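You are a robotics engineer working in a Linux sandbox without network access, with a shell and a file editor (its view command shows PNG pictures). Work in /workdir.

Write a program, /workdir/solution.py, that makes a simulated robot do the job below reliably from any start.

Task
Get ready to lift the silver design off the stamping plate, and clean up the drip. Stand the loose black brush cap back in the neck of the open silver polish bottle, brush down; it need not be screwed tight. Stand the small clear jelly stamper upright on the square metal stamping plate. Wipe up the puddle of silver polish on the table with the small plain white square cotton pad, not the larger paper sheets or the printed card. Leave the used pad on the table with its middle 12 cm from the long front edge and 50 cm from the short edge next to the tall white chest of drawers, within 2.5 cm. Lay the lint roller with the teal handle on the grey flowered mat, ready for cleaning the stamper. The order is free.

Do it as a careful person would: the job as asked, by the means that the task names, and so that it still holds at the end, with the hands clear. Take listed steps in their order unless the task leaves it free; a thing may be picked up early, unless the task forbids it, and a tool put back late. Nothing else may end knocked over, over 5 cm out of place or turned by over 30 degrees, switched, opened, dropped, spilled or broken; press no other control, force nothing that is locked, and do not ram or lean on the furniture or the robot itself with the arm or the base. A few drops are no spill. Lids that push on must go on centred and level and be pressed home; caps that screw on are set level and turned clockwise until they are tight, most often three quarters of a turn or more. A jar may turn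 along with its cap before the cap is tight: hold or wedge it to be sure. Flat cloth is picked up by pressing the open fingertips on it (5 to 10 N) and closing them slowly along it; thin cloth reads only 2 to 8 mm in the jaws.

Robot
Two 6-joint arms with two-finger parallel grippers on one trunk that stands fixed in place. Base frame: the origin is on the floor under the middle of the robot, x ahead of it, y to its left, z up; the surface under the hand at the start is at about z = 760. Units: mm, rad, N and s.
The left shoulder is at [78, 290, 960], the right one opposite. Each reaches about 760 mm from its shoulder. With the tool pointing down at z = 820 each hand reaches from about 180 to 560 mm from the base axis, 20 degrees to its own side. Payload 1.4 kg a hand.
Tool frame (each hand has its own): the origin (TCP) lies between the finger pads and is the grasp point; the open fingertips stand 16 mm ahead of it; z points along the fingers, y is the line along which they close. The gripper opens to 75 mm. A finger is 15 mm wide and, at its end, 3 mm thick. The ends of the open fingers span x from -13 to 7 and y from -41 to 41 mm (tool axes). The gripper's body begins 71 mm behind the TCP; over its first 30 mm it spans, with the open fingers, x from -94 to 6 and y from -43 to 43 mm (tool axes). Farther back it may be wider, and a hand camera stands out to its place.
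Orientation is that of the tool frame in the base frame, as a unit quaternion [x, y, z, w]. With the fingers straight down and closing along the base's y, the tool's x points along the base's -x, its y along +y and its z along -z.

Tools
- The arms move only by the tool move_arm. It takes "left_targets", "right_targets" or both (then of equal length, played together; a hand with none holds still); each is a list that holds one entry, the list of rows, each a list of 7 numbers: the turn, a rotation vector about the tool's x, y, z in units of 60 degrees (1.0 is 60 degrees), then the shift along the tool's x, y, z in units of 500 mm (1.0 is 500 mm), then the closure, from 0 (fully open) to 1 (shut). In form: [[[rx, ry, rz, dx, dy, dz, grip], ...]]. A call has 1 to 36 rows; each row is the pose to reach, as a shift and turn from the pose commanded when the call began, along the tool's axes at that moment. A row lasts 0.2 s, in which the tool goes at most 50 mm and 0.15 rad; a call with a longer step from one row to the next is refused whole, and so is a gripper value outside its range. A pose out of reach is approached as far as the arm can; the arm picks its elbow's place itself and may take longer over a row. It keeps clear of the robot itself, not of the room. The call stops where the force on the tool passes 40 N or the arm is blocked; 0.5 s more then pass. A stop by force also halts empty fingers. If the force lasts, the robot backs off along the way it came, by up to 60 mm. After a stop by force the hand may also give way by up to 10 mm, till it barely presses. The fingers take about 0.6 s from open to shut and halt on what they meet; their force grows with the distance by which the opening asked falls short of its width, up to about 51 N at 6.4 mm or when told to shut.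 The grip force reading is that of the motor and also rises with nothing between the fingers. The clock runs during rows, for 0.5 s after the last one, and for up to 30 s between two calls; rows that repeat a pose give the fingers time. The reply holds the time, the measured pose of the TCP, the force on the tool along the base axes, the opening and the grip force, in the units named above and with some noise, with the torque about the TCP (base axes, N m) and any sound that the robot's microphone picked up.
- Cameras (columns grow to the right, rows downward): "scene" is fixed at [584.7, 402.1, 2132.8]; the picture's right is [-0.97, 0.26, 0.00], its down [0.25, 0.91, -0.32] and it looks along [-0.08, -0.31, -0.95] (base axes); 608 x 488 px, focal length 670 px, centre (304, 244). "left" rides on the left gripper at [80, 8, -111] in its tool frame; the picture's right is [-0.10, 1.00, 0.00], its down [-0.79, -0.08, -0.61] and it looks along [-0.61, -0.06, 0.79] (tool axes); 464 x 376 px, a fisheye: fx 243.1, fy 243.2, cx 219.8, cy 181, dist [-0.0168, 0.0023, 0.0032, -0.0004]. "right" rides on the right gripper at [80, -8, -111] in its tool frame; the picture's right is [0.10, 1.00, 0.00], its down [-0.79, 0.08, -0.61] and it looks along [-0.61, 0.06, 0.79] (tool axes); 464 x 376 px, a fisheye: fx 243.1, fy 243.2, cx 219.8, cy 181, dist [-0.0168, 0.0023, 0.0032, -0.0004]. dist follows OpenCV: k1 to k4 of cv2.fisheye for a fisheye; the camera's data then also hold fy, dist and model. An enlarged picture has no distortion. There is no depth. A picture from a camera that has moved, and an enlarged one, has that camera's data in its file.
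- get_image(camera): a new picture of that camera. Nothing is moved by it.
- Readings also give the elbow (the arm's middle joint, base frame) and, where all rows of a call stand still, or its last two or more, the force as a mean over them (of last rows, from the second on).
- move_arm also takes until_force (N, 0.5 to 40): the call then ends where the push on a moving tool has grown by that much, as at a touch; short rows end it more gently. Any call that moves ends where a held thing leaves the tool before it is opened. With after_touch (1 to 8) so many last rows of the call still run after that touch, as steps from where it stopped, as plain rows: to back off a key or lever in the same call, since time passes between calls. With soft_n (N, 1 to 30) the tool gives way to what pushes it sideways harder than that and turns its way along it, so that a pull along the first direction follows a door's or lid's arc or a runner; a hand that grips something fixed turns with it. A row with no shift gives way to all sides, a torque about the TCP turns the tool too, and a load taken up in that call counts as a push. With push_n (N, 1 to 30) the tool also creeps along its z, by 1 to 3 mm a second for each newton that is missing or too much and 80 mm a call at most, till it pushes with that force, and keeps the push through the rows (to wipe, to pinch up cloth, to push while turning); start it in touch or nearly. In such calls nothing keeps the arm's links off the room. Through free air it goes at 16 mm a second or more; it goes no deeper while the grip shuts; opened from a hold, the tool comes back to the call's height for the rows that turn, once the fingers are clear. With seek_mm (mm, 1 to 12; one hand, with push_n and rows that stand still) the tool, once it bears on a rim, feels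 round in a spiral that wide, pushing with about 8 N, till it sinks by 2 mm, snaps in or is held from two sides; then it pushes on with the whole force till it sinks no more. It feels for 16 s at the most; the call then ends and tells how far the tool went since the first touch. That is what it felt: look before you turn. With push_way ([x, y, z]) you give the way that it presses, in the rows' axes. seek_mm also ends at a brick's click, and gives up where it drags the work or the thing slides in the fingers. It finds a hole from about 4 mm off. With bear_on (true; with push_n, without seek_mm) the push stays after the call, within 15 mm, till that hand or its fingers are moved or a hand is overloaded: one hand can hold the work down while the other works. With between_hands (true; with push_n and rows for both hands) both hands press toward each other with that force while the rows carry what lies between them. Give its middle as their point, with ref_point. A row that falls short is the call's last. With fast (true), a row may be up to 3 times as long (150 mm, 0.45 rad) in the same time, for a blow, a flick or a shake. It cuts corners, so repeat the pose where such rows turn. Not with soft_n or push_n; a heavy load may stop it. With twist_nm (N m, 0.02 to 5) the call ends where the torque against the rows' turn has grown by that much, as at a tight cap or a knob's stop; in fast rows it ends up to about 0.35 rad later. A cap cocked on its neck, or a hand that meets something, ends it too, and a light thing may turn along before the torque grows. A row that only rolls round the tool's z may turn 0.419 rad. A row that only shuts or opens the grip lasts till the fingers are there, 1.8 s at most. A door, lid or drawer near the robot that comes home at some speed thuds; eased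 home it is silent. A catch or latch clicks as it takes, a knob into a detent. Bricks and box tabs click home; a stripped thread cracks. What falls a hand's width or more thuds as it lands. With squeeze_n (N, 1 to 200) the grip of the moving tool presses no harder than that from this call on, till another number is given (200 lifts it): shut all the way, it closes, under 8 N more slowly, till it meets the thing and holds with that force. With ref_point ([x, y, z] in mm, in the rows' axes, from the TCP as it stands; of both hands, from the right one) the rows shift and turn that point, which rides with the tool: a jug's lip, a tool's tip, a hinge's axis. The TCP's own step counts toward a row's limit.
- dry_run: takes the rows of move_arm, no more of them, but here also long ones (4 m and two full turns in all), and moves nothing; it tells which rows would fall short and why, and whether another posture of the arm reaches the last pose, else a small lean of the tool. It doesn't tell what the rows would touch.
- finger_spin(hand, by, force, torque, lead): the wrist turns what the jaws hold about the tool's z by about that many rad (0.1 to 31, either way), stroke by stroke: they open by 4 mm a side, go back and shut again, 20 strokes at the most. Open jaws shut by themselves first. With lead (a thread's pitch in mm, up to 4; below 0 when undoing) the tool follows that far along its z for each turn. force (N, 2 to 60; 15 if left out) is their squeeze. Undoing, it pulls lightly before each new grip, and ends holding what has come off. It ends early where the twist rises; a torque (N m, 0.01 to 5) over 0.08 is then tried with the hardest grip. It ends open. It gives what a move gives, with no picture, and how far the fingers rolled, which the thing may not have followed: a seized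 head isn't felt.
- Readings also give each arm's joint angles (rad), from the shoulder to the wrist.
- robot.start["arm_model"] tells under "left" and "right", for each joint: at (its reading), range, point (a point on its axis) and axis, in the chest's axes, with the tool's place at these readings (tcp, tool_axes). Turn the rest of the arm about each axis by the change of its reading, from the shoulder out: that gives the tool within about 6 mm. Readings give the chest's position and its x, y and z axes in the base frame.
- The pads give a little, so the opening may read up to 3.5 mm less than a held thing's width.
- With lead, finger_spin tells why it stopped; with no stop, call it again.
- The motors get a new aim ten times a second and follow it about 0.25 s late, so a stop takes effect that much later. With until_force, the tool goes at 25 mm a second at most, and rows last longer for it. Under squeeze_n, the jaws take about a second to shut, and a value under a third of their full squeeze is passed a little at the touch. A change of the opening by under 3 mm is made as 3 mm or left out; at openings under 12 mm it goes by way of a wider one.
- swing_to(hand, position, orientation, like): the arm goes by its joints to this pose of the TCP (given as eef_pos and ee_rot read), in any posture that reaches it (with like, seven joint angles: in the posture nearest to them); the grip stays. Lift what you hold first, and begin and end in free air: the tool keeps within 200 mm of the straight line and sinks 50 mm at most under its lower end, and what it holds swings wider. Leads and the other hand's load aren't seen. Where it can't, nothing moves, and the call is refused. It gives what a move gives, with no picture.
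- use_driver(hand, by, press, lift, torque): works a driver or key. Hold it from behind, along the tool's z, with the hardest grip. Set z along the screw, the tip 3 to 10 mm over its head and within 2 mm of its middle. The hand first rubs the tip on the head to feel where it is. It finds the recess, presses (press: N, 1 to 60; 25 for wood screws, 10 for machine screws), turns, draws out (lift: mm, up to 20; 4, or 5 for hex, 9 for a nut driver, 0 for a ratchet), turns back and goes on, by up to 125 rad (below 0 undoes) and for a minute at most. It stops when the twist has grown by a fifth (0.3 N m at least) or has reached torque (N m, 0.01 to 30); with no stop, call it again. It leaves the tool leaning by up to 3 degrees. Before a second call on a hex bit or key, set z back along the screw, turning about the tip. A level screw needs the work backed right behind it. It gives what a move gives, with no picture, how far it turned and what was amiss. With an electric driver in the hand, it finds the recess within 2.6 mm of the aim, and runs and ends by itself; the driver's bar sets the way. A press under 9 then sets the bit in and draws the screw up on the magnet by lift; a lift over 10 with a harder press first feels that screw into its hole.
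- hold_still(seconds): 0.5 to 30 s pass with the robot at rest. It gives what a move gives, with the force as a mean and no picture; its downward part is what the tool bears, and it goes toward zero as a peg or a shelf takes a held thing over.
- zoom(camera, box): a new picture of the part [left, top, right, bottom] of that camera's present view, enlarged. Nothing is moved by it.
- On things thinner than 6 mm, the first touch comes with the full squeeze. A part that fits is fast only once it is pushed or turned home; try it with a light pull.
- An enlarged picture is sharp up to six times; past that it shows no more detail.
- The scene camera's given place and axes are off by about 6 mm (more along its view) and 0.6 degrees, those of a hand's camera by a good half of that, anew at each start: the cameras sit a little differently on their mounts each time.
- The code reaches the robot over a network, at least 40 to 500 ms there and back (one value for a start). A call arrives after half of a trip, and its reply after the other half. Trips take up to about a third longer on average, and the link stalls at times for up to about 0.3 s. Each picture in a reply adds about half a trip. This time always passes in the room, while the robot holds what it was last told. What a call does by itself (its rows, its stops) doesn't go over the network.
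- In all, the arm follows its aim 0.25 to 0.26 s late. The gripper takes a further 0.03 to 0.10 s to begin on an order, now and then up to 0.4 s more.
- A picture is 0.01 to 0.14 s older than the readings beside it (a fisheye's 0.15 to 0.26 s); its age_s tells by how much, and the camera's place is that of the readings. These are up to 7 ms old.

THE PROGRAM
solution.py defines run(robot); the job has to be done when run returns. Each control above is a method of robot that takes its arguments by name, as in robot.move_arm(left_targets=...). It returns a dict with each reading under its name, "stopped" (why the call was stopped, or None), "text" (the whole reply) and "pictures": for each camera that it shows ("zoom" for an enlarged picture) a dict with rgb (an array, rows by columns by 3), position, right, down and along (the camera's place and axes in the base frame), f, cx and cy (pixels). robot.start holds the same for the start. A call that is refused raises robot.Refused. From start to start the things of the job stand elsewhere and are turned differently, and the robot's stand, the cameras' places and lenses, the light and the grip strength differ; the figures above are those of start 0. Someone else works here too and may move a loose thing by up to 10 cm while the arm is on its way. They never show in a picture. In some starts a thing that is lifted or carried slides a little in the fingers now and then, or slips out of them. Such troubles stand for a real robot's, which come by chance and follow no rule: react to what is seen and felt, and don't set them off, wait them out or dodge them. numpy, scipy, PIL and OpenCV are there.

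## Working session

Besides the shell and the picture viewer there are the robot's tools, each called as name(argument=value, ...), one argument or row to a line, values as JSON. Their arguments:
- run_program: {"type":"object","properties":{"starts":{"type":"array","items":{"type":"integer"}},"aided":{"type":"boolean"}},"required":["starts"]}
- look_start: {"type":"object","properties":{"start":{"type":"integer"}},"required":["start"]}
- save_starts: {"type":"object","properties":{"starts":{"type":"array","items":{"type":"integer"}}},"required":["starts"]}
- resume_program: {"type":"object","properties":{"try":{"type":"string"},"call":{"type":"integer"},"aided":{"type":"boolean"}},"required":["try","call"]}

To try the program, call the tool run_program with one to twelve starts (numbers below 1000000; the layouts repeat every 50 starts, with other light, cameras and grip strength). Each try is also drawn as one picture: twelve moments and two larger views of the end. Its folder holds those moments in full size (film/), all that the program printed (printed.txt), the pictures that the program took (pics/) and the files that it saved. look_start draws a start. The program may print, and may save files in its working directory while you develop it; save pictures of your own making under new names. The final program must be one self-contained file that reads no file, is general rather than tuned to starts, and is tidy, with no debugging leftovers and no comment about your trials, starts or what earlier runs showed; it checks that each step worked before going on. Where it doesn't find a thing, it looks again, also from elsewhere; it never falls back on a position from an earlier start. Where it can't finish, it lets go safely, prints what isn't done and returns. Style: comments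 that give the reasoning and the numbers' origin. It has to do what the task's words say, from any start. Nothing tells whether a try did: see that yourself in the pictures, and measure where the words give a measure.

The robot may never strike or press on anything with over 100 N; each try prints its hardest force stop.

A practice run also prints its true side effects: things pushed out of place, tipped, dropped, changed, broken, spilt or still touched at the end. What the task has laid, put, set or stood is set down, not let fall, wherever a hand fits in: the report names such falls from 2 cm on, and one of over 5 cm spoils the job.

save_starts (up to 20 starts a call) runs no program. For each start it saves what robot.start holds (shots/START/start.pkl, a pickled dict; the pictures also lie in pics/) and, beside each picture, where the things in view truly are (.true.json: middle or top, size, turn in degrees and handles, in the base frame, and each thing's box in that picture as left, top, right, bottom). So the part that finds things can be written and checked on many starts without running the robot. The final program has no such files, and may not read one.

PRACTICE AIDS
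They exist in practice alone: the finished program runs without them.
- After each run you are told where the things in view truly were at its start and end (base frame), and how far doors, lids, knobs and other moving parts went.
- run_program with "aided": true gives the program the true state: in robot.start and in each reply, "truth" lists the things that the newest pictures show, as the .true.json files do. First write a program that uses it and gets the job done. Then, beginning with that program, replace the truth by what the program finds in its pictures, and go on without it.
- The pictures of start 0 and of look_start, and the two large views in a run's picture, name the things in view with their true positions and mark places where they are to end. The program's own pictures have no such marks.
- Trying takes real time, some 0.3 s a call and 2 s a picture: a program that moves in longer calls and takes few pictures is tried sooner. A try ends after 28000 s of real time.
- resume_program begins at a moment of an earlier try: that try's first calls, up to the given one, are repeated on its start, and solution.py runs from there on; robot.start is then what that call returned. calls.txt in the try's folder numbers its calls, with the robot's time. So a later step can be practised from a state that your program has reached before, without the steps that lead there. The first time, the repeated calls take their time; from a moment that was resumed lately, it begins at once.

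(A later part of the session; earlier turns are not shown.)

run_program(
  starts=[0,2,3,4,6,7,8,10,13,19],
  aided=true,
)

```text
start 0: the program ran to its end; ended at 674 s after 505 calls; force stops 0; side effects: silver polish tipped; silver polish was pushed out of place; something was spilt; picture: runs/048_start0/film.png
truly, at the start (base frame, mm): polish brush cap middle [641.0, 35.0, 770.0], turned 32.0 degrees; silver stamping polish middle [564.0, 45.0, 785.0], turned -66.0 degrees; jelly stamper middle [654.0, 183.0, 784.0], turned -109.0 degrees; penguin stamping plate middle [639.0, 62.0, 762.0], turned 126.0 degrees; cotton pad middle [400.0, -100.0, 761.0], its own corners [[369.0, -77.0, 761.0], [377.0, -131.0, 761.0], [431.0, -123.0, 761.0], [423.0, -69.0, 761.0]], 100% lying open; table front strip top [355.0, 50.0, 760.0], turned -90.0 degrees; lint roller middle [380.0, 295.0, 783.0], turned -150.0 degrees; flowered work mat middle [648.0, 50.0, 761.0], turned -90.0 degrees; sticky roll middle [336.0, 270.0, 783.0], turned to -0.0 degrees (shut 0.0, open 360.0); practice nail on the grey stand middle [533.0, 165.0, 778.0], turned -78.0 degrees; practice nail on the white stand middle [540.0, 220.0, 778.0], turned -95.0 degrees; polish brush cap middle [555.0, -205.0, 798.0], turned -115.0 degrees; practice nail on the pink stand middle [550.0, 305.0, 777.0], turned -86.0 degrees; practice nail on the black stand middle [600.0, 225.0, 778.0], turned -104.0 degrees; blue stamping polish middle [555.0, -205.0, 783.0], turned -115.0 degrees; jelly stamper head middle [654.0, 183.0, 813.0], slid to -0.0 (shut 0.0, open 4.0)
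truly, at the end (base frame, mm): polish brush cap middle [646.0, 31.0, 775.0], turned 97.0 degrees; silver stamping polish middle [664.0, 34.0, 775.0], turned 99.0 degrees; jelly stamper middle [638.0, 59.0, 785.0], turned -124.0 degrees; penguin stamping plate middle [640.0, 61.0, 762.0], turned 127.0 degrees; cotton pad middle [352.0, -207.0, 761.0], its own corners [[324.0, -182.0, 761.0], [326.0, -237.0, 761.0], [381.0, -233.0, 761.0], [377.0, -178.0, 761.0]], 100% lying open; table front strip top [355.0, 50.0, 760.0], turned -90.0 degrees; lint roller middle [614.0, 144.0, 784.0], turned 44.0 degrees; flowered work mat middle [648.0, 50.0, 761.0], turned -90.0 degrees
truly, parts that move: sticky roll turns from 0 (shut) to 360 (open) degrees: -0 at the start, -0 to 2 on the way, 0.7 at the end; jelly stamper head slides from 0 (shut) to 4 (open) mm: -0 at the start, -0 to -0 on the way, -0 at the end
Could not stand the brush cap in the bottle this time: the open bottle is not where it was
Could not stand the brush cap in the bottle this time: the open bottle is nowhere to be seen
Not done: stand the brush cap in the bottle
calls 505 time None real 941s goal err [ 2.4 -2.4]

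start 2: the program ran to its end; ended at 769 s after 498 calls; force stops 0; side effects: none; picture: runs/048_start2/film.png
truly, at the start (base frame, mm): polish brush cap middle [641.0, -15.0, 770.0], turned 32.0 degrees; silver stamping polish middle [572.0, -12.0, 785.0], turned 156.0 degrees; jelly stamper middle [662.0, 178.0, 784.0], turned -6.0 degrees; penguin stamping plate middle [639.0, 12.0, 762.0], turned 126.0 degrees; cotton pad middle [400.0, -150.0, 761.0], its own corners [[369.0, -127.0, 761.0], [377.0, -181.0, 761.0], [431.0, -173.0, 761.0], [423.0, -119.0, 761.0]], 100% lying open; table front strip top [355.0, 0.0, 760.0], turned -90.0 degrees; lint roller middle [353.0, 170.0, 783.0], turned -140.0 degrees; flowered work mat middle [648.0, 0.0, 761.0], turned -90.0 degrees; sticky roll middle [314.0, 137.0, 783.0], turned to -0.0 degrees (shut 0.0, open 360.0); practice nail on the grey stand middle [533.0, 115.0, 778.0], turned -78.0 degrees; practice nail on the white stand middle [540.0, 170.0, 778.0], turned -95.0 degrees; practice nail on the pink stand middle [550.0, 255.0, 777.0], turned -86.0 degrees; practice nail on the black stand middle [600.0, 175.0, 778.0], turned -104.0 degrees; polish brush cap middle [555.0, -255.0, 798.0], turned -115.0 degrees; practice nail on the yellow stand middle [555.0, 315.0, 777.0], turned -68.0 degrees; practice nail on the green stand middle [610.0, 255.0, 777.0], turned -77.0 degrees
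truly, at the end (base frame, mm): polish brush cap middle [572.0, -9.0, 804.0], turned 107.0 degrees; silver stamping polish middle [572.0, -9.0, 785.0], turned 156.0 degrees; jelly stamper middle [638.0, 8.0, 785.0], turned -14.0 degrees; penguin stamping plate middle [639.0, 12.0, 762.0], turned 126.0 degrees; cotton pad middle [340.0, -251.0, 761.0], its own corners [[314.0, -223.0, 761.0], [312.0, -277.0, 761.0], [365.0, -278.0, 761.0], [369.0, -227.0, 761.0]], 100% lying open; table front strip top [355.0, 0.0, 760.0], turned -90.0 degrees; lint roller middle [613.0, 103.0, 784.0], turned 37.0 degrees; flowered work mat middle [648.0, 0.0, 761.0], turned -90.0 degrees
truly, parts that move: sticky roll turns from 0 (shut) to 360 (open) degrees: -0 at the start, -0.8 to 0.3 on the way, -0.8 at the end; jelly stamper head slides from 0 (shut) to 4 (open) mm: -0 at the start, -0 to -0 on the way, -0 at the end
Could not stand the stamper on the plate this time: the left hand does not get to where it is sent
Could not wipe up the puddle this time: the pad does not follow the fingers
All steps are done.
calls 498 time None real 925s goal err [ 1.4 -0.5]

start 3: the program ran to its end; ended at 664 s after 501 calls; force stops 0; side effects: none; picture: runs/048_start3/film.png
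truly, at the start (base frame, mm): polish brush cap middle [641.0, 85.0, 770.0], turned 32.0 degrees; silver stamping polish middle [569.0, 130.0, 785.0], turned 146.0 degrees; jelly stamper middle [620.0, 202.0, 784.0], turned 95.0 degrees; penguin stamping plate middle [639.0, 112.0, 762.0], turned 126.0 degrees; cotton pad middle [400.0, -50.0, 761.0], its own corners [[369.0, -27.0, 761.0], [377.0, -81.0, 761.0], [431.0, -73.0, 761.0], [423.0, -19.0, 761.0]], 100% lying open; table front strip top [355.0, 100.0, 760.0], turned -90.0 degrees; lint roller middle [293.0, 361.0, 783.0], turned -61.0 degrees; flowered work mat middle [648.0, 100.0, 761.0], turned -90.0 degrees; sticky roll middle [317.0, 316.0, 783.0], turned to -0.0 degrees (shut 0.0, open 360.0); practice nail on the grey stand middle [533.0, 215.0, 778.0], turned -78.0 degrees; practice nail on the white stand middle [540.0, 270.0, 778.0], turned -95.0 degrees; practice nail on the pink stand middle [550.0, 355.0, 777.0], turned -86.0 degrees; polish brush cap middle [555.0, -155.0, 798.0], turned -115.0 degrees; jelly stamper head middle [620.0, 202.0, 813.0], slid to -0.0 (shut 0.0, open 4.0); practice nail on the yellow stand middle [555.0, 415.0, 777.0], turned -68.0 degrees; practice nail on the black stand middle [600.0, 275.0, 778.0], turned -104.0 degrees
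truly, at the end (base frame, mm): polish brush cap middle [568.0, 129.0, 804.0], turned 51.0 degrees; silver stamping polish middle [568.0, 129.0, 785.0], turned 145.0 degrees; jelly stamper middle [640.0, 111.0, 785.0], turned 102.0 degrees; penguin stamping plate middle [641.0, 111.0, 762.0], turned 127.0 degrees; cotton pad middle [355.0, -151.0, 761.0], its own corners [[327.0, -124.0, 761.0], [329.0, -179.0, 761.0], [383.0, -177.0, 761.0], [381.0, -122.0, 761.0]], 100% lying open; table front strip top [355.0, 100.0, 760.0], turned -90.0 degrees; lint roller middle [573.0, 16.0, 784.0], turned -68.0 degrees; flowered work mat middle [649.0, 100.0, 761.0], turned -90.0 degrees; practice nail on the pink stand middle [550.0, 355.0, 777.0], turned -86.0 degrees; practice nail on the yellow stand middle [555.0, 415.0, 777.0], turned -68.0 degrees; practice nail on the white stand middle [540.0, 270.0, 778.0], turned -95.0 degrees; practice nail on the grey stand middle [533.0, 215.0, 778.0], turned -78.0 degrees; dotting tool middle [562.0, 481.0, 764.0], turned -4.0 degrees; practice nail on the black stand middle [600.0, 275.0, 778.0], turned -104.0 degrees; practice nail on the purple stand middle [622.0, 418.0, 777.0], turned -98.0 degrees; clean-up brush middle [565.0, 523.0, 764.0], turned 3.0 degrees
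truly, parts that move: sticky roll turns from 0 (shut) to 360 (open) degrees: -0 at the start, -0.8 to 2 on the way, 0.6 at the end; jelly stamper head slides from 0 (shut) to 4 (open) mm: -0 at the start, -0 to -0 on the way, -0 at the end
Could not stand the stamper on the plate this time: the stamper is not where it was
Could not wipe up the puddle this time: the left arm was stopped: out of reach
Could not leave the pad at its place this time: the left arm was stopped: out of reach
All steps are done.
calls 501 time None real 884s goal err [1.  0.2]

start 4: the program ran to its end; ended at 817 s after 444 calls; force stops 0; side effects: none; picture: runs/048_start4/film.png
truly, at the start (base frame, mm): polish brush cap middle [591.0, -15.0, 770.0], turned 32.0 degrees; silver stamping polish middle [530.0, -147.0, 785.0], turned -17.0 degrees; jelly stamper middle [720.0, 177.0, 784.0], turned 75.0 degrees; penguin stamping plate middle [589.0, 12.0, 762.0], turned 126.0 degrees; cotton pad middle [350.0, -150.0, 761.0], its own corners [[319.0, -127.0, 761.0], [327.0, -181.0, 761.0], [381.0, -173.0, 761.0], [373.0, -119.0, 761.0]], 100% lying open; table front strip top [305.0, 0.0, 760.0], turned -90.0 degrees; lint roller middle [358.0, 186.0, 783.0], turned 73.0 degrees; flowered work mat middle [598.0, 0.0, 761.0], turned -90.0 degrees; sticky roll middle [373.0, 236.0, 783.0], turned to -0.0 degrees (shut 0.0, open 360.0); practice nail on the grey stand middle [483.0, 115.0, 778.0], turned -78.0 degrees; practice nail on the white stand middle [490.0, 170.0, 778.0], turned -95.0 degrees; polish brush cap middle [505.0, -255.0, 798.0], turned -115.0 degrees; blue stamping polish middle [505.0, -255.0, 783.0], turned -115.0 degrees; practice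 nail on the pink stand middle [500.0, 255.0, 777.0], turned -86.0 degrees; polish brush cap middle [515.0, -315.0, 798.0], turned -101.0 degrees; practice nail on the black stand middle [550.0, 175.0, 778.0], turned -104.0 degrees
truly, at the end (base frame, mm): polish brush cap middle [529.0, -149.0, 804.0], turned -54.0 degrees; silver stamping polish middle [529.0, -149.0, 785.0], turned -16.0 degrees; jelly stamper middle [589.0, 14.0, 785.0], turned 68.0 degrees; penguin stamping plate middle [589.0, 12.0, 762.0], turned 126.0 degrees; cotton pad middle [314.0, -246.0, 761.0], its own corners [[284.0, -223.0, 761.0], [292.0, -277.0, 761.0], [343.0, -269.0, 761.0], [336.0, -215.0, 761.0]], 100% lying open; table front strip top [305.0, 0.0, 760.0], turned -90.0 degrees; lint roller middle [579.0, 101.0, 784.0], turned 38.0 degrees; flowered work mat middle [598.0, 0.0, 761.0], turned -90.0 degrees
truly, parts that move: sticky roll turns from 0 (shut) to 360 (open) degrees: -0 at the start, -1.5 to 1 on the way, -1.5 at the end; jelly stamper head slides from 0 (shut) to 4 (open) mm: -0 at the start, -0 to -0 on the way, -0 at the end; dispenser lid turns from 0 (shut) to 125 (open) degrees: 0 at the start, 0 to 0 on the way, 0 at the end; dryer fan turns from 0 (shut) to 360 (open) degrees: 0 at the start, 0 to 0 on the way, 0 at the end; dryer power key slides from 0 (shut) to 2 (open) mm: -0 at the start, -0 to -0 on the way, -0 at the end
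Could not wipe up the puddle this time: the pad does not follow the fingers
All steps are done.
calls 444 time None real 852s goal err [1.7 0.4]

start 6: the program ran to its end; ended at 915 s after 576 calls; force stops 0; side effects: none; picture: runs/048_start6/film.png
truly, at the start (base frame, mm): polish brush cap middle [591.0, 35.0, 770.0], turned 32.0 degrees; silver stamping polish middle [516.0, 60.0, 785.0], turned 91.0 degrees; jelly stamper middle [595.0, 154.0, 784.0], turned -146.0 degrees; penguin stamping plate middle [589.0, 62.0, 762.0], turned 126.0 degrees; cotton pad middle [350.0, -100.0, 761.0], its own corners [[319.0, -77.0, 761.0], [327.0, -131.0, 761.0], [381.0, -123.0, 761.0], [373.0, -69.0, 761.0]], 100% lying open; table front strip top [305.0, 50.0, 760.0], turned -90.0 degrees; lint roller middle [353.0, 393.0, 783.0], turned -154.0 degrees; flowered work mat middle [598.0, 50.0, 761.0], turned -90.0 degrees; sticky roll middle [306.0, 370.0, 783.0], turned to -0.0 degrees (shut 0.0, open 360.0); practice nail on the white stand middle [490.0, 220.0, 778.0], turned -95.0 degrees; practice nail on the grey stand middle [483.0, 165.0, 778.0], turned -78.0 degrees; practice nail on the pink stand middle [500.0, 305.0, 777.0], turned -86.0 degrees; practice nail on the yellow stand middle [505.0, 365.0, 777.0], turned -68.0 degrees; practice nail on the black stand middle [550.0, 225.0, 778.0], turned -104.0 degrees; practice nail on the green stand middle [560.0, 305.0, 777.0], turned -77.0 degrees; jelly stamper head middle [595.0, 154.0, 813.0], slid to -0.0 (shut 0.0, open 4.0)
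truly, at the end (base frame, mm): polish brush cap middle [516.0, 60.0, 804.0], turned 102.0 degrees; silver stamping polish middle [516.0, 60.0, 785.0], turned 91.0 degrees; jelly stamper middle [589.0, 61.0, 785.0], turned -154.0 degrees; penguin stamping plate middle [589.0, 61.0, 762.0], turned 126.0 degrees; cotton pad middle [300.0, -202.0, 761.0], its own corners [[266.0, -185.0, 761.0], [284.0, -237.0, 761.0], [335.0, -219.0, 761.0], [317.0, -168.0, 761.0]], 100% lying open; table front strip top [305.0, 50.0, 760.0], turned -90.0 degrees; lint roller middle [586.0, 144.0, 784.0], turned -158.0 degrees; flowered work mat middle [598.0, 50.0, 761.0], turned -90.0 degrees
truly, parts that move: sticky roll turns from 0 (shut) to 360 (open) degrees: -0 at the start, -0.6 to -0 on the way, -0.6 at the end; jelly stamper head slides from 0 (shut) to 4 (open) mm: -0 at the start, -0 to -0 on the way, -0 at the end
Could not stand the stamper on the plate this time: the stamper is nowhere to be seen
Could not wipe up the puddle this time: the pad does not follow the fingers
Not done: stand the stamper on the plate
calls 576 time None real 1027s goal err [ 1.8 -1.4]

start 7: the program ran to its end; ended at 832 s after 637 calls; force stops 0; side effects: none; picture: runs/048_start7/film.png
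truly, at the start (base frame, mm): polish brush cap middle [641.0, 36.0, 770.0], turned 32.0 degrees; silver stamping polish middle [580.0, -128.0, 785.0], turned -116.0 degrees; jelly stamper middle [654.0, 167.0, 784.0], turned 163.0 degrees; penguin stamping plate middle [639.0, 62.0, 762.0], turned 127.0 degrees; cotton pad middle [400.0, -100.0, 761.0], its own corners [[369.0, -77.0, 761.0], [377.0, -131.0, 761.0], [431.0, -123.0, 761.0], [423.0, -69.0, 761.0]], 100% lying open; table front strip top [355.0, 50.0, 760.0], turned -90.0 degrees; lint roller middle [296.0, 218.0, 783.0], turned 125.0 degrees; flowered work mat middle [648.0, 50.0, 761.0], turned -90.0 degrees; sticky roll middle [267.0, 260.0, 783.0], turned to -0.0 degrees (shut 0.0, open 360.0); polish brush cap middle [555.0, -205.0, 798.0], turned -115.0 degrees; practice nail on the grey stand middle [533.0, 165.0, 778.0], turned -78.0 degrees; blue stamping polish middle [555.0, -205.0, 783.0], turned -115.0 degrees; polish brush cap middle [565.0, -265.0, 798.0], turned -101.0 degrees; practice nail on the white stand middle [540.0, 220.0, 778.0], turned -95.0 degrees; white stamping polish middle [565.0, -265.0, 783.0], turned -101.0 degrees; polish brush cap middle [625.0, -210.0, 798.0], turned -87.0 degrees
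truly, at the end (base frame, mm): polish brush cap middle [613.0, -166.0, 769.0], turned -7.0 degrees; silver stamping polish middle [578.0, -135.0, 785.0], turned -123.0 degrees; jelly stamper middle [640.0, 62.0, 785.0], turned 148.0 degrees; penguin stamping plate middle [640.0, 62.0, 762.0], turned 127.0 degrees; cotton pad middle [350.0, -199.0, 761.0], its own corners [[323.0, -176.0, 761.0], [325.0, -228.0, 761.0], [378.0, -223.0, 761.0], [375.0, -170.0, 761.0]], 100% lying open; table front strip top [355.0, 50.0, 760.0], turned -90.0 degrees; lint roller middle [611.0, 144.0, 784.0], turned 45.0 degrees; flowered work mat middle [648.0, 50.0, 761.0], turned -90.0 degrees
truly, parts that move: sticky roll turns from 0 (shut) to 360 (open) degrees: -0 at the start, -28.8 to 9.6 on the way, -20.3 at the end; jelly stamper head slides from 0 (shut) to 4 (open) mm: -0 at the start, -0 to -0 on the way, -0 at the end; dispenser lid turns from 0 (shut) to 125 (open) degrees: 0 at the start, 0 to 0 on the way, 0 at the end
Could not stand the brush cap in the bottle this time: the brush cap is not in the fingers as it should be
Could not stand the brush cap in the bottle this time: neither arm can take the brush cap to its place
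Could not lay the lint roller on the mat this time: the left hand does not get to where it is sent
Could not wipe up the puddle this time: the pad does not follow the fingers
Not done: stand the brush cap in the bottle
calls 637 time None real 1118s goal err [ 0.4 -2.9]

start 8: the program ran to its end; ended at 610 s after 495 calls; force stops 0; side effects: none; picture: runs/048_start8/film.png
truly, at the start (base frame, mm): polish brush cap middle [541.0, -15.0, 770.0], turned 32.0 degrees; silver stamping polish middle [482.0, 77.0, 785.0], turned -80.0 degrees; jelly stamper middle [651.0, 59.0, 784.0], turned 85.0 degrees; penguin stamping plate middle [539.0, 12.0, 762.0], turned 126.0 degrees; cotton pad middle [300.0, -150.0, 761.0], its own corners [[269.0, -127.0, 761.0], [277.0, -181.0, 761.0], [331.0, -173.0, 761.0], [323.0, -119.0, 761.0]], 100% lying open; table front strip top [255.0, 0.0, 760.0], turned -90.0 degrees; lint roller middle [268.0, 289.0, 783.0], turned 38.0 degrees; flowered work mat middle [548.0, 0.0, 761.0], turned -90.0 degrees; practice nail on the grey stand middle [433.0, 115.0, 778.0], turned -78.0 degrees; practice nail on the white stand middle [440.0, 170.0, 778.0], turned -95.0 degrees; polish brush cap middle [455.0, -255.0, 798.0], turned -115.0 degrees; sticky roll middle [308.0, 321.0, 783.0], turned to -0.0 degrees (shut 0.0, open 360.0); blue stamping polish middle [455.0, -255.0, 783.0], turned -115.0 degrees; practice nail on the pink stand middle [450.0, 255.0, 777.0], turned -86.0 degrees; practice nail on the black stand middle [500.0, 175.0, 778.0], turned -104.0 degrees; polish brush cap middle [465.0, -315.0, 798.0], turned -101.0 degrees
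truly, at the end (base frame, mm): polish brush cap middle [543.0, -12.0, 770.0], turned 32.0 degrees; silver stamping polish middle [479.0, 81.0, 785.0], turned -77.0 degrees; jelly stamper middle [541.0, 13.0, 785.0], turned 25.0 degrees; penguin stamping plate middle [541.0, 14.0, 762.0], turned 126.0 degrees; cotton pad middle [248.0, -255.0, 761.0], its own corners [[218.0, -232.0, 761.0], [225.0, -285.0, 761.0], [279.0, -279.0, 761.0], [271.0, -225.0, 761.0]], 100% lying open; table front strip top [255.0, 0.0, 760.0], turned -90.0 degrees; lint roller middle [464.0, -69.0, 784.0], turned -82.0 degrees; flowered work mat middle [549.0, 0.0, 761.0], turned -90.0 degrees; polish brush cap middle [470.0, -380.0, 798.0], turned -59.0 degrees; polish brush cap middle [465.0, -315.0, 798.0], turned -101.0 degrees; gel polish bottle middle [470.0, -380.0, 783.0], turned -59.0 degrees; clean-up brush middle [465.0, 423.0, 764.0], turned 3.0 degrees; white stamping polish middle [465.0, -315.0, 783.0], turned -101.0 degrees; polish brush cap middle [455.0, -255.0, 798.0], turned -115.0 degrees; dotting tool middle [462.0, 381.0, 764.0], turned -4.0 degrees; practice nail on the yellow stand middle [455.0, 315.0, 777.0], turned -68.0 degrees
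truly, parts that move: sticky roll turns from 0 (shut) to 360 (open) degrees: -0 at the start, -1.8 to -0 on the way, -1.8 at the end; jelly stamper head slides from 0 (shut) to 4 (open) mm: -0 at the start, -0 to -0 on the way, -0 at the end
Could not stand the brush cap in the bottle this time: the open bottle is not where it was
Could not stand the brush cap in the bottle this time: neither arm can take the brush cap to its place
Not done: stand the brush cap in the bottle
calls 495 time None real 945s goal err [-0.5 -1.6]

start 10: the program ran to its end; ended at 500 s after 389 calls; force stops 0; side effects: cotton pad was laid on the spill, not wiped over it; picture: runs/048_start10/film.png
truly, at the start (base frame, mm): polish brush cap middle [591.0, 85.0, 770.0], turned 32.0 degrees; silver stamping polish middle [543.0, -40.0, 785.0], turned 62.0 degrees; jelly stamper middle [649.0, 183.0, 784.0], turned -82.0 degrees; penguin stamping plate middle [589.0, 112.0, 762.0], turned 126.0 degrees; cotton pad middle [350.0, -50.0, 761.0], its own corners [[319.0, -27.0, 761.0], [327.0, -81.0, 761.0], [381.0, -73.0, 761.0], [373.0, -19.0, 761.0]], 100% lying open; table front strip top [305.0, 100.0, 760.0], turned -90.0 degrees; lint roller middle [240.0, 258.0, 783.0], turned -63.0 degrees; flowered work mat middle [598.0, 100.0, 761.0], turned -90.0 degrees; sticky roll middle [263.0, 212.0, 783.0], turned to -0.0 degrees (shut 0.0, open 360.0); practice nail on the grey stand middle [483.0, 215.0, 778.0], turned -78.0 degrees; practice nail on the white stand middle [490.0, 270.0, 778.0], turned -95.0 degrees; practice nail on the pink stand middle [500.0, 355.0, 777.0], turned -86.0 degrees; polish brush cap middle [505.0, -155.0, 798.0], turned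 -115.0 degrees; practice nail on the black stand middle [550.0, 275.0, 778.0], turned -104.0 degrees; blue stamping polish middle [505.0, -155.0, 783.0], turned -115.0 degrees; practice nail on the yellow stand middle [505.0, 415.0, 777.0], turned -68.0 degrees
truly, at the end (base frame, mm): polish brush cap middle [542.0, -40.0, 804.0], turned -101.0 degrees; silver stamping polish middle [542.0, -40.0, 785.0], turned 62.0 degrees; jelly stamper middle [589.0, 113.0, 785.0], turned -89.0 degrees; penguin stamping plate middle [589.0, 112.0, 762.0], turned 127.0 degrees; cotton pad middle [297.0, -155.0, 761.0], its own corners [[266.0, -131.0, 761.0], [273.0, -185.0, 761.0], [328.0, -178.0, 761.0], [320.0, -124.0, 761.0]], 100% lying open; table front strip top [305.0, 100.0, 760.0], turned -90.0 degrees; lint roller middle [240.0, 258.0, 783.0], turned -63.0 degrees; flowered work mat middle [598.0, 100.0, 761.0], turned -90.0 degrees; sticky roll middle [263.0, 212.0, 783.0], turned to -0.0 degrees (shut 0.0, open 360.0)
truly, parts that move: sticky roll turns from 0 (shut) to 360 (open) degrees: -0 at the start, -0 to -0 on the way, -0 at the end; jelly stamper head slides from 0 (shut) to 4 (open) mm: -0 at the start, -0 to -0 on the way, -0 at the end; dispenser lid turns from 0 (shut) to 125 (open) degrees: 0 at the start, 0 to 0 on the way, 0 at the end
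Could not lay the lint roller on the mat this time: neither arm can take the lint roller to its place
Could not lay the lint roller on the mat this time: neither arm can take the lint roller to its place
Could not wipe up the puddle this time: neither arm can slide the pad along its way
Could not wipe up the puddle this time: neither arm can slide the pad along its way
Not done: lay the lint roller on the mat; wipe up the puddle
calls 389 time None real 740s goal err [ 1.7 -0.9]

start 13: the program ran to its end; ended at 602 s after 415 calls; force stops 0; side effects: none; picture: runs/048_start13/film.png
truly, at the start (base frame, mm): polish brush cap middle [591.0, 35.0, 770.0], turned 32.0 degrees; silver stamping polish middle [498.0, -122.0, 785.0], turned -55.0 degrees; jelly stamper middle [663.0, 157.0, 784.0], turned -100.0 degrees; penguin stamping plate middle [589.0, 62.0, 762.0], turned 126.0 degrees; cotton pad middle [350.0, -100.0, 761.0], its own corners [[319.0, -77.0, 761.0], [327.0, -131.0, 761.0], [381.0, -123.0, 761.0], [373.0, -69.0, 761.0]], 100% lying open; table front strip top [305.0, 50.0, 760.0], turned -90.0 degrees; lint roller middle [345.0, 330.0, 783.0], turned -165.0 degrees; flowered work mat middle [598.0, 50.0, 761.0], turned -90.0 degrees; sticky roll middle [295.0, 316.0, 783.0], turned to -0.0 degrees (shut 0.0, open 360.0); polish brush cap middle [505.0, -205.0, 798.0], turned -115.0 degrees; blue stamping polish middle [505.0, -205.0, 783.0], turned -115.0 degrees; polish brush cap middle [515.0, -265.0, 798.0], turned -101.0 degrees; practice nail on the grey stand middle [483.0, 165.0, 778.0], turned -78.0 degrees; practice nail on the white stand middle [490.0, 220.0, 778.0], turned -95.0 degrees; white stamping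 polish middle [515.0, -265.0, 783.0], turned -101.0 degrees; polish brush cap middle [575.0, -210.0, 798.0], turned -87.0 degrees
truly, at the end (base frame, mm): polish brush cap middle [498.0, -121.0, 808.0], turned -51.0 degrees; silver stamping polish middle [498.0, -122.0, 785.0], turned -55.0 degrees; jelly stamper middle [589.0, 63.0, 785.0], turned -108.0 degrees; penguin stamping plate middle [589.0, 61.0, 762.0], turned 127.0 degrees; cotton pad middle [304.0, -208.0, 761.0], its own corners [[273.0, -184.0, 761.0], [280.0, -238.0, 761.0], [335.0, -231.0, 761.0], [328.0, -177.0, 761.0]], 100% lying open; table front strip top [305.0, 50.0, 760.0], turned -90.0 degrees; lint roller middle [514.0, 40.0, 784.0], turned -97.0 degrees; flowered work mat middle [598.0, 50.0, 761.0], turned -90.0 degrees
truly, parts that move: sticky roll turns from 0 (shut) to 360 (open) degrees: -0 at the start, -0 to 0.7 on the way, 0.1 at the end; jelly stamper head slides from 0 (shut) to 4 (open) mm: -0 at the start, -0 to -0 on the way, -0 at the end
Could not stand the stamper on the plate this time: the stamper is nowhere to be seen
Not done: stand the stamper on the plate
calls 415 time None real 781s goal err [ 0.9 -1.1]

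start 19: the program ran to its end; ended at 591 s after 434 calls; force stops 0; side effects: none; picture: runs/048_start19/film.png
truly, at the start (base frame, mm): polish brush cap middle [591.0, -15.0, 770.0], turned 32.0 degrees; silver stamping polish middle [531.0, -102.0, 785.0], turned 47.0 degrees; jelly stamper middle [539.0, 105.0, 784.0], turned -112.0 degrees; penguin stamping plate middle [589.0, 12.0, 762.0], turned 126.0 degrees; cotton pad middle [350.0, -150.0, 761.0], its own corners [[319.0, -127.0, 761.0], [327.0, -181.0, 761.0], [381.0, -173.0, 761.0], [373.0, -119.0, 761.0]], 100% lying open; table front strip top [305.0, 0.0, 760.0], turned -90.0 degrees; lint roller middle [331.0, 259.0, 783.0], turned 119.0 degrees; flowered work mat middle [598.0, 0.0, 761.0], turned -90.0 degrees; sticky roll middle [306.0, 304.0, 783.0], turned to -0.0 degrees (shut 0.0, open 360.0); polish brush cap middle [505.0, -255.0, 798.0], turned -115.0 degrees; practice nail on the grey stand middle [483.0, 115.0, 778.0], turned -78.0 degrees; practice nail on the white stand middle [490.0, 170.0, 778.0], turned -95.0 degrees; jelly stamper head middle [539.0, 105.0, 813.0], slid to -0.0 (shut 0.0, open 4.0); blue stamping polish middle [505.0, -255.0, 783.0], turned -115.0 degrees; practice nail on the pink stand middle [500.0, 255.0, 777.0], turned -86.0 degrees; polish brush cap middle [515.0, -315.0, 798.0], turned -101.0 degrees
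truly, at the end (base frame, mm): polish brush cap middle [531.0, -102.0, 808.0], turned -48.0 degrees; silver stamping polish middle [530.0, -103.0, 785.0], turned 47.0 degrees; jelly stamper middle [590.0, 12.0, 785.0], turned -127.0 degrees; penguin stamping plate middle [590.0, 12.0, 762.0], turned 127.0 degrees; cotton pad middle [301.0, -249.0, 761.0], its own corners [[273.0, -223.0, 761.0], [275.0, -277.0, 761.0], [329.0, -274.0, 761.0], [327.0, -220.0, 761.0]], 100% lying open; table front strip top [305.0, 0.0, 760.0], turned -90.0 degrees; lint roller middle [562.0, 95.0, 784.0], turned 46.0 degrees; flowered work mat middle [598.0, 0.0, 761.0], turned -90.0 degrees; polish brush cap middle [520.0, -380.0, 798.0], turned -59.0 degrees
truly, parts that move: sticky roll turns from 0 (shut) to 360 (open) degrees: -0 at the start, -1.7 to -0 on the way, -1.6 at the end; jelly stamper head slides from 0 (shut) to 4 (open) mm: -0 at the start, -0 to -0 on the way, -0 at the end
Could not wipe up the puddle this time: the pad does not follow the fingers
All steps are done.
calls 434 time None real 754s goal err [ 1.7 -1.8]
```

```bash
cd /workdir; cut -c1-220 runs/048_start0/log.txt | head -60
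```

```text
[46] SURVEY open bottle [-84.1  -5.7] | plate [-8.8 11.5 37.2] | brush cap [-20.1 -20.6  25.8] | stamper [  5.  132.9] | lint roller [-268.5  244.1 -149.7] | cotton pad [-247.2 -151.8    8.4] stands 3 puddles [1264] scor
[46] ERRAND the brush cap left cost 2.6 lean at place 58 grip [-10.7   3.6 783.4] goal [619.3 307.5  57.2] -156
[50]    fit the brush cap moved [-0.3 -0.2] [-0.4] score 0.44 reach 3 camz 900
[50]    fit the brush cap moved [-0.4 -0.2] [0.] score 0.43 reach 12 camz 900
[53]   approach z 818 [ 0.5 -0.2  7.6] 1.0deg
[54]    fit the brush cap moved [ 0.2 -0.1] [-0.7] score 0.43 reach 3 camz 871
[57]   approach z 799 [-0.5  1.  -2. ] 1.3deg
[60]   settle x1 z 790 [-1.1  1.6 -0. ]
[66]   settle x2 z 783 [ 2.3 -0.1  1. ]
[67]   jaws 0 15.7
[73]   travelled, height 57 w 15.7
[74]    grip slip [ 0.  -0.1 -0.3] -0.3 q 0.78 w 15.7
[77]   approach z 885 [-0.6 -3.3 10.4] 1.0deg
[80]   steer s 61 h 20 miss [2.9 0.1 0.2] tilt 1.1 | mid [  9.8   5.1 859.2] true [ 10.   6. 859.] tilt 0 bottle [564.0, 45.0, 785.0]
[83]   steer s 61 h 20 miss [ 1.6  1.4 -0.3] tilt 1.4 | mid [  8.7   6.3 858.7] true [  9.   7. 858.] tilt 1 bottle [564.0, 45.0, 785.0]
[86]   steer s 61 h 20 miss [-0.9  3.8 -0.9] tilt 2.2 | mid [  6.6   8.3 858.1] true [  7.   9. 858.] tilt 1 bottle [564.0, 45.0, 785.0]
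[87]    grip slip [-0.1  0.1 -0.1] -0.3 q 0.72 w 15.7
[87]    fit the bottle's neck moved [-0.1 -0.4] [] score 0.46 reach 3 camz 1004
[90]   steer s 61 h 17 miss [1.7 1.4 2. ] tilt 2.5 | mid [  2.1   0.2 858. ] true [  3.   0. 857.] tilt 2 bottle [564.0, 45.0, 785.0]
[93]   steer s 61 h 13 miss [ 0.4 -0.9  2.9] tilt 2.5 | mid [  0.8  -2.2 854.9] true [  1.  -2. 854.] tilt 2 bottle [564.0, 45.0, 785.0]
[94]    grip slip [ 0.1 -0.1  0.1] 0.3 q 0.79 w 15.7
[97]   steer s 61 h 10 miss [-0.3 -1.   0.9] tilt 2.7 | mid [  0.3  -2.3 849.9] true [  1.  -2. 849.] tilt 2 bottle [564.0, 45.0, 785.0]
[100]   steer s 61 h 8 miss [-1.4  0.1 -2.6] tilt 3.4 | mid [ -0.5  -1.5 844.4] true [  0.  -1. 844.] tilt 3 bottle [564.0, 45.0, 785.0]
[103]   steer s 61 h 5 miss [-1.3 -0.1 -0.1] tilt 3.4 | mid [ -0.4  -1.6 844.3] true [  0.  -2. 844.] tilt 3 bottle [564.0, 45.0, 785.0]
[106]   steer s 61 h 5 miss [-0.2 -1.2 -0.2] tilt 2.9 | mid [  0.5  -2.6 844.1] true [  1.  -2. 844.] tilt 2 bottle [564.0, 45.0, 785.0]
[109]   steer s 61 h 5 miss [-0.5 -0.8 -0.9] tilt 3.0 | mid [  0.2  -2.2 843.2] true [  1.  -2. 843.] tilt 2 bottle [564.0, 45.0, 785.0]
[112]   steer s 61 h 4 miss [-0.2 -1.  -0.7] tilt 3.0 | mid [  0.5  -2.4 842.5] true [  1.  -2. 842.] tilt 2 bottle [564.0, 45.0, 785.0]
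[115]   steer s 61 h 4 miss [-0.3 -0.9 -0.1] tilt 3.0 | mid [  0.5  -2.3 842.4] true [  1.  -2. 842.] tilt 2 bottle [564.0, 45.0, 785.0]
[118]   steer s 61 h 3 miss [ 0.  -0.9  0.2] tilt 3.1 | mid [  0.8  -2.4 842.6] true [  1.  -2. 842.] tilt 2 bottle [564.0, 45.0, 785.0]
[121]   steer s 61 h 4 miss [ 0.3  0.1 -1.8] tilt 3.1 | mid [  1.   -1.4 840.6] true [  1.  -1. 840.] tilt 2 bottle [564.0, 45.0, 785.0]
[122]    grip slip [-0.2 -0.1  0.2] -0.3 q 0.82 w 15.7
[122]  HOVER 61 after 11 at [0.5 0.3 1.5] true [  1.  -1. 840.] tilt 2 bottle [564.0, 45.0, 785.0]
[125]   steer s 61 h -6 miss [0.2 0.8 4.6] tilt 3.1 | mid [  0.8  -0.8 837. ] true [  1.  -1. 837.] tilt 2 bottle [564.0, 45.0, 785.0]
[128]   steer s 61 h -6 miss [-0.3  1.4 -1.9] tilt 3.5 | mid [  0.5  -0.3 830.6] true [  1.   0. 830.] tilt 3 bottle [564.0, 45.0, 785.0]
[129]    grip slip [ 0.1  0.1 -0.2] 0.1 q 0.79 w 15.7
[132]   steer s 32 h 17 miss [ 0.6 -0.7  3.6] tilt 3.4 | mid [  0.7  -0.8 830.6] true [  1.  -1. 830.] tilt 3 bottle [564.0, 45.0, 785.0]
[135]   steer s 32 h 13 miss [-0.4  0.6 -3.3] tilt 4.3 | mid [ -0.4   0.5 819.7] true [  0.   1. 819.] tilt 4 bottle [564.0, 45.0, 785.0]
[136]    grip slip [-0.3 -0.2  0.4] -0.1 q 0.75 w 15.7
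[139]   steer s 32 h 9 miss [-0.3  0.9 -0. ] tilt 4.3 | mid [ -0.2   0.8 819.3] true [  0.   1. 819.] tilt 4 bottle [564.0, 45.0, 785.0]
[142]   steer s 32 h 8 miss [ 1.4 -0.7 -0.2] tilt 3.6 | mid [  1.4  -0.8 817.8] true [  2.  -1. 818.] tilt 3 bottle [564.0, 45.0, 785.0]
[145]   steer s 32 h 7 miss [0.1 0.6 0.4] tilt 4.3 | mid [  0.2   0.5 817.4] true [  0.   0. 817.] tilt 4 bottle [564.0, 45.0, 785.0]
[145]  HOVER 32 after 5 at [0.1 0.6 7.4] true [  0.   0. 817.] tilt 4 bottle [564.0, 45.0, 785.0]
[146]   jaws 40.0 39.8
[147]  TOP 837.3 q 1.04 true [  0.   0. 804.] tilt 0 bottle [564.0, 45.0, 785.0]
[150]   steer s 32 h 0 miss [0.5 0.3 2.9] tilt 4.1 | mid [  0.5   0.2 812.9] true [  0.   0. 804.] tilt 0 bottle [564.0, 45.0, 785.0]
[151]   jaws 0 16.0
[157]    grip slip [-5.4  0.1  4.1] 0.4 q 0.58 w 16.0
[160]   approach z 888 [-1.9 -5.   1.8] 0.3deg
[163]   steer s 61 h 20 miss [-0.7  1.5  3.3] tilt 0.4 | mid [  4.3   8.8 862.3] true [  0.   0. 864.] tilt 1 bottle [569.0, 53.0, 845.0]
[166]   steer s 61 h 20 miss [0.2 0.7 4.6] tilt 0.2 | mid [  5.1   8.1 863.6] true [ -1.   1. 865.] tilt 1 bottle [570.0, 52.0, 846.0]
[167]    grip slip [-0.3  0.1  0.4] 0.0 q 0.66 w 15.7
[167]    fit the bottle's neck moved [-2.5 -1.4] [] score 0.11 reach 3 camz 1013
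[170]   steer s 61 h 20 miss [ 3.6 -2.2  6.5] tilt 1.1 | mid [  8.1   5.6 865.5] true [ -1.   0. 867.] tilt 2 bottle [573.0, 50.0, 848.0]
[173]   steer s 61 h 20 miss [ 1.6 -0.5  0.7] tilt 0.2 | mid [  6.5   7.  859.7] true [  0.   1. 861.] tilt 1 bottle [571.0, 51.0, 842.0]
[176]   steer s 61 h 20 miss [ 0.3  0.8 -0.1] tilt 0.4 | mid [  5.4   8.1 858.9] true [ -1.   1. 861.] tilt 1 bottle [570.0, 52.0, 842.0]
[177]    grip slip [-0.1 -0.1  0.3] 0.1 q 0.73 w 15.7
[177]    fit the bottle's neck moved [-2.4 -1.4] [] score 0.09 reach 6 camz 1009
[180]   steer s 61 h 20 miss [-0.3  1.4 -0.6] tilt 0.7 | mid [  5.    8.7 858.4] true [  0.   0. 860.] tilt 0 bottle [569.0, 53.0, 841.0]
[181]    grip slip [0. 0. 0.] 0.1 q 0.70 w 15.7
[181]    fit the bottle's neck moved [-2.4 -1.7] [] score 0.12 reach 9 camz 1009
```

View /workdir/runs/048_start0/film.png

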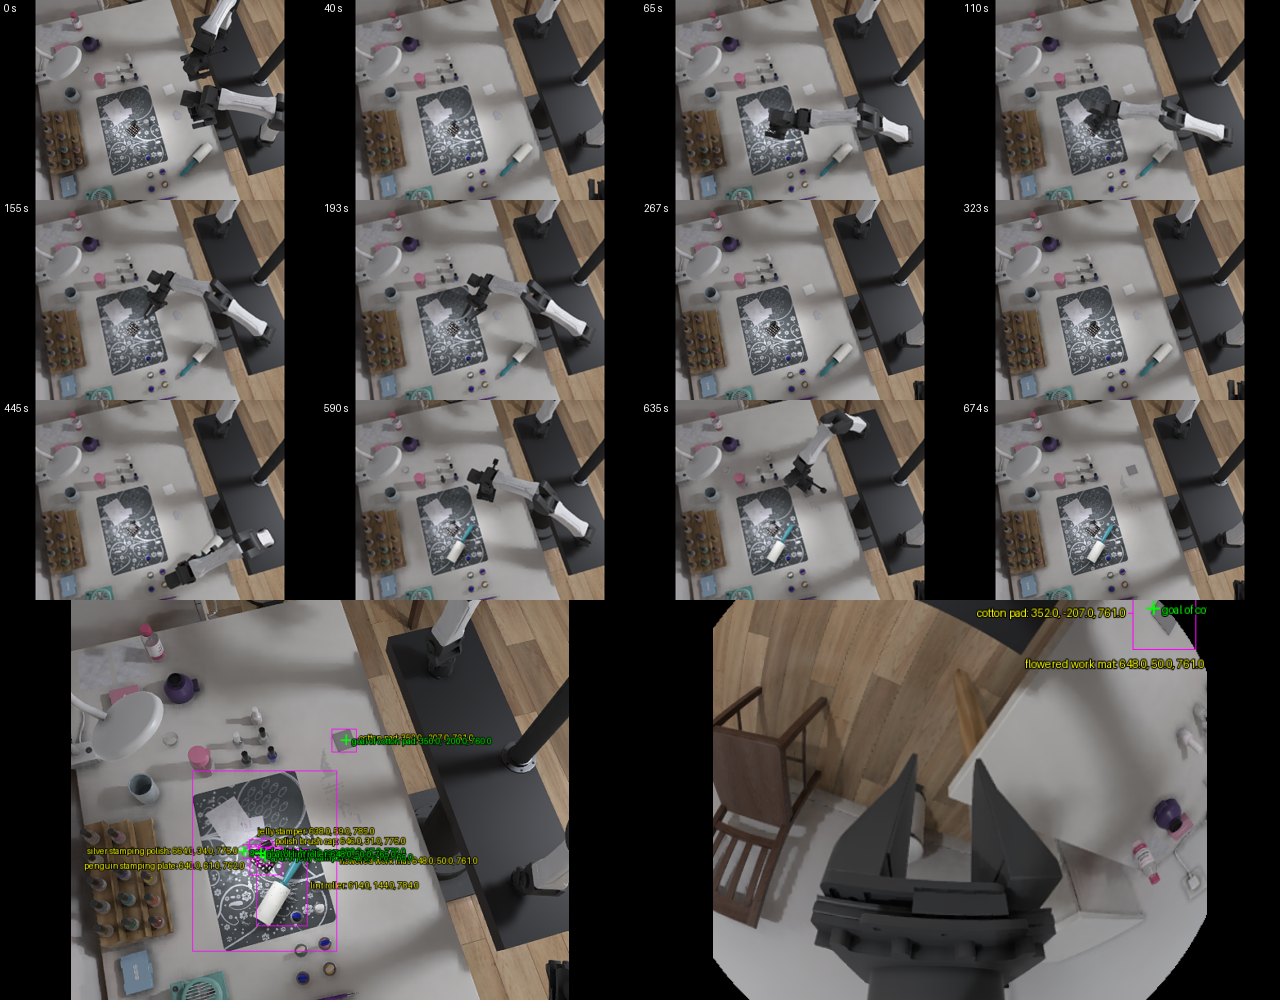

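```bash
cd /workdir && for d in runs/048_*; do echo "== $(basename $d)"; grep -h -E "HOVER 32|TOP|Could not" $d/log.txt | cut -c1-150; done
```

```text
== 048_start0
[145]  HOVER 32 after 5 at [0.1 0.6 7.4] true [  0.   0. 817.] tilt 4 bottle [564.0, 45.0, 785.0]
[147]  TOP 837.3 q 1.04 true [  0.   0. 804.] tilt 0 bottle [564.0, 45.0, 785.0]
[202] Could not stand the brush cap in the bottle this time: the open bottle is not where it was
[244] Could not stand the brush cap in the bottle this time: the open bottle is nowhere to be seen
== 048_start10
[164]  HOVER 32 after 4 at [-0.3 -0.3  7.2] true [  0.  -1. 820.] tilt 4 bottle [542.0, -39.0, 785.0]
[166]  TOP 835.8 q 0.95 true [  0.   0. 804.] tilt 0 bottle [542.0, -40.0, 785.0]
[256] Could not lay the lint roller on the mat this time: neither arm can take the lint roller to its place
[275] Could not lay the lint roller on the mat this time: neither arm can take the lint roller to its place
[299] Could not wipe up the puddle this time: neither arm can slide the pad along its way
[318] Could not wipe up the puddle this time: neither arm can slide the pad along its way
== 048_start13
[147]  HOVER 32 after 7 at [ 0.4 -0.5  3.8] true [  0.   1. 815.] tilt 2 bottle [498.0, -122.0, 785.0]
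[149]  TOP 831.2 q 0.60 true [  0.   1. 808.] tilt 17 bottle [498.0, -122.0, 785.0]
[265] Could not stand the stamper on the plate this time: the stamper is nowhere to be seen
== 048_start19
[131]  HOVER 32 after 4 at [0.  0.1 6.9] true [  1.   1. 819.] tilt 3 bottle [530.0, -103.0, 785.0]
[133]  TOP 835.0 q 0.62 true [  1.   2. 808.] tilt 19 bottle [530.0, -103.0, 785.0]
[363] Could not wipe up the puddle this time: the pad does not follow the fingers
== 048_start2
[192]  HOVER 32 after 16 at [ 0.6 -6.2 -5.1] true [  0.   0. 805.] tilt 4 bottle [573.0, -9.0, 785.0]
[194]  TOP 836.3 q 0.99 true [  0.   0. 804.] tilt 0 bottle [573.0, -9.0, 785.0]
[271] Could not stand the stamper on the plate this time: the left hand does not get to where it is sent
[487] Could not wipe up the puddle this time: the pad does not follow the fingers
== 048_start3
[185]  HOVER 32 after 16 at [-2.   0.6 -1. ] true [ -1.   0. 811.] tilt 4 bottle [568.0, 129.0, 785.0]
[187]  TOP 836.5 q 1.04 true [  0.   0. 804.] tilt 0 bottle [568.0, 129.0, 785.0]
[217] Could not stand the stamper on the plate this time: the stamper is not where it was
[415] Could not wipe up the puddle this time: the left arm was stopped: out of reach
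[435] Could not leave the pad at its place this time: the left arm was stopped: out of reach
== 048_start4
[155]  HOVER 32 after 8 at [ 0.6 -0.1  2.3] true [  1.   0. 815.] tilt 3 bottle [529.0, -149.0, 785.0]
[157]  TOP 835.5 q 1.00 true [  0.   0. 804.] tilt 0 bottle [529.0, -149.0, 785.0]
[378] Could not wipe up the puddle this time: the pad does not follow the fingers
== 048_start6
[175]  HOVER 32 after 8 at [ 0.3 -0.4  3.4] true [  0.   0. 811.] tilt 4 bottle [516.0, 60.0, 785.0]
[177]  TOP 836.9 q 0.94 true [  0.   0. 804.] tilt 0 bottle [516.0, 60.0, 785.0]
[294] Could not stand the stamper on the plate this time: the stamper is nowhere to be seen
[451] Could not wipe up the puddle this time: the pad does not follow the fingers
== 048_start7
[181]  HOVER 32 after 16 at [ 1.   0.4 -1.9] true [  1.   2. 812.] tilt 3 bottle [579.0, -128.0, 785.0]
[183]  TOP 842.6 q 0.55 true [  0.   2. 809.] tilt 21 bottle [579.0, -128.0, 785.0]
[271]  HOVER 32 after 8 at [ 0.2 -0.4  2.3] true [ 11. -11. 811.] tilt 21 bottle [578.0, -135.0, 785.0]
[273]  TOP 848.6 q 0.43 true [ 35. -31. 769.] tilt 90 bottle [578.0, -135.0, 785.0]
[282] Could not stand the brush cap in the bottle this time: the brush cap is not in the fingers as it should be
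[295] Could not stand the brush cap in the bottle this time: neither arm can take the brush cap to its place
[426] Could not lay the lint roller on the mat this time: the left hand does not get to where it is sent
[578] Could not wipe up the puddle this time: the pad does not follow the fingers
== 048_start8
[170]  HOVER 32 after 8 at [-0.2 -0.2  0.6] true [  2.  -1. 812.] tilt 4 bottle [481.0, 75.0, 785.0]
[172]  TOP 845.3 q 0.80 true [  1.  -1. 809.] tilt 21 bottle [481.0, 75.0, 785.0]
[230] Could not stand the brush cap in the bottle this time: the open bottle is not where it was
[246] Could not stand the brush cap in the bottle this time: neither arm can take the brush cap to its place
```

```bash
cd /workdir && grep -l seek_mm *.py src*/*.py 2>/dev/null; cat > t63.py <<'EOF'
import dev,sys,numpy as np,cv2
from PIL import Image
ims=[]
for a in sys.argv[1:]:
    run,ns=a.split(':');C=dev.calls(run)
    for n in map(int,ns.split(',')):
        while not (C[n][0]=='zoom'): n-=1
        im=dev.rgb(run,n,C);im=(255*(im/255.)**.6).astype(np.uint8);im=cv2.resize(im,(300,int(300*im.shape[0]/im.shape[1])),interpolation=cv2.INTER_AREA)
        o=np.zeros((300,300,3),np.uint8);o[:im.shape[0]]=im[:300];cv2.putText(o,f'{run[9:]}:{n}',(2,12),0,.45,(255,255,0));ims.append(o)
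while len(ims)%4: ims.append(0*ims[0])
Image.fromarray(np.vstack([np.hstack(ims[i:i+4]) for i in range(0,len(ims),4)])).save('v/b.png')
EOF
python t63.py 048_start13:147,149 048_start19:131,133 048_start7:181,183 048_start8:170,172 048_start0:145,147 048_start4:155,157
```

```text
(no output)
```

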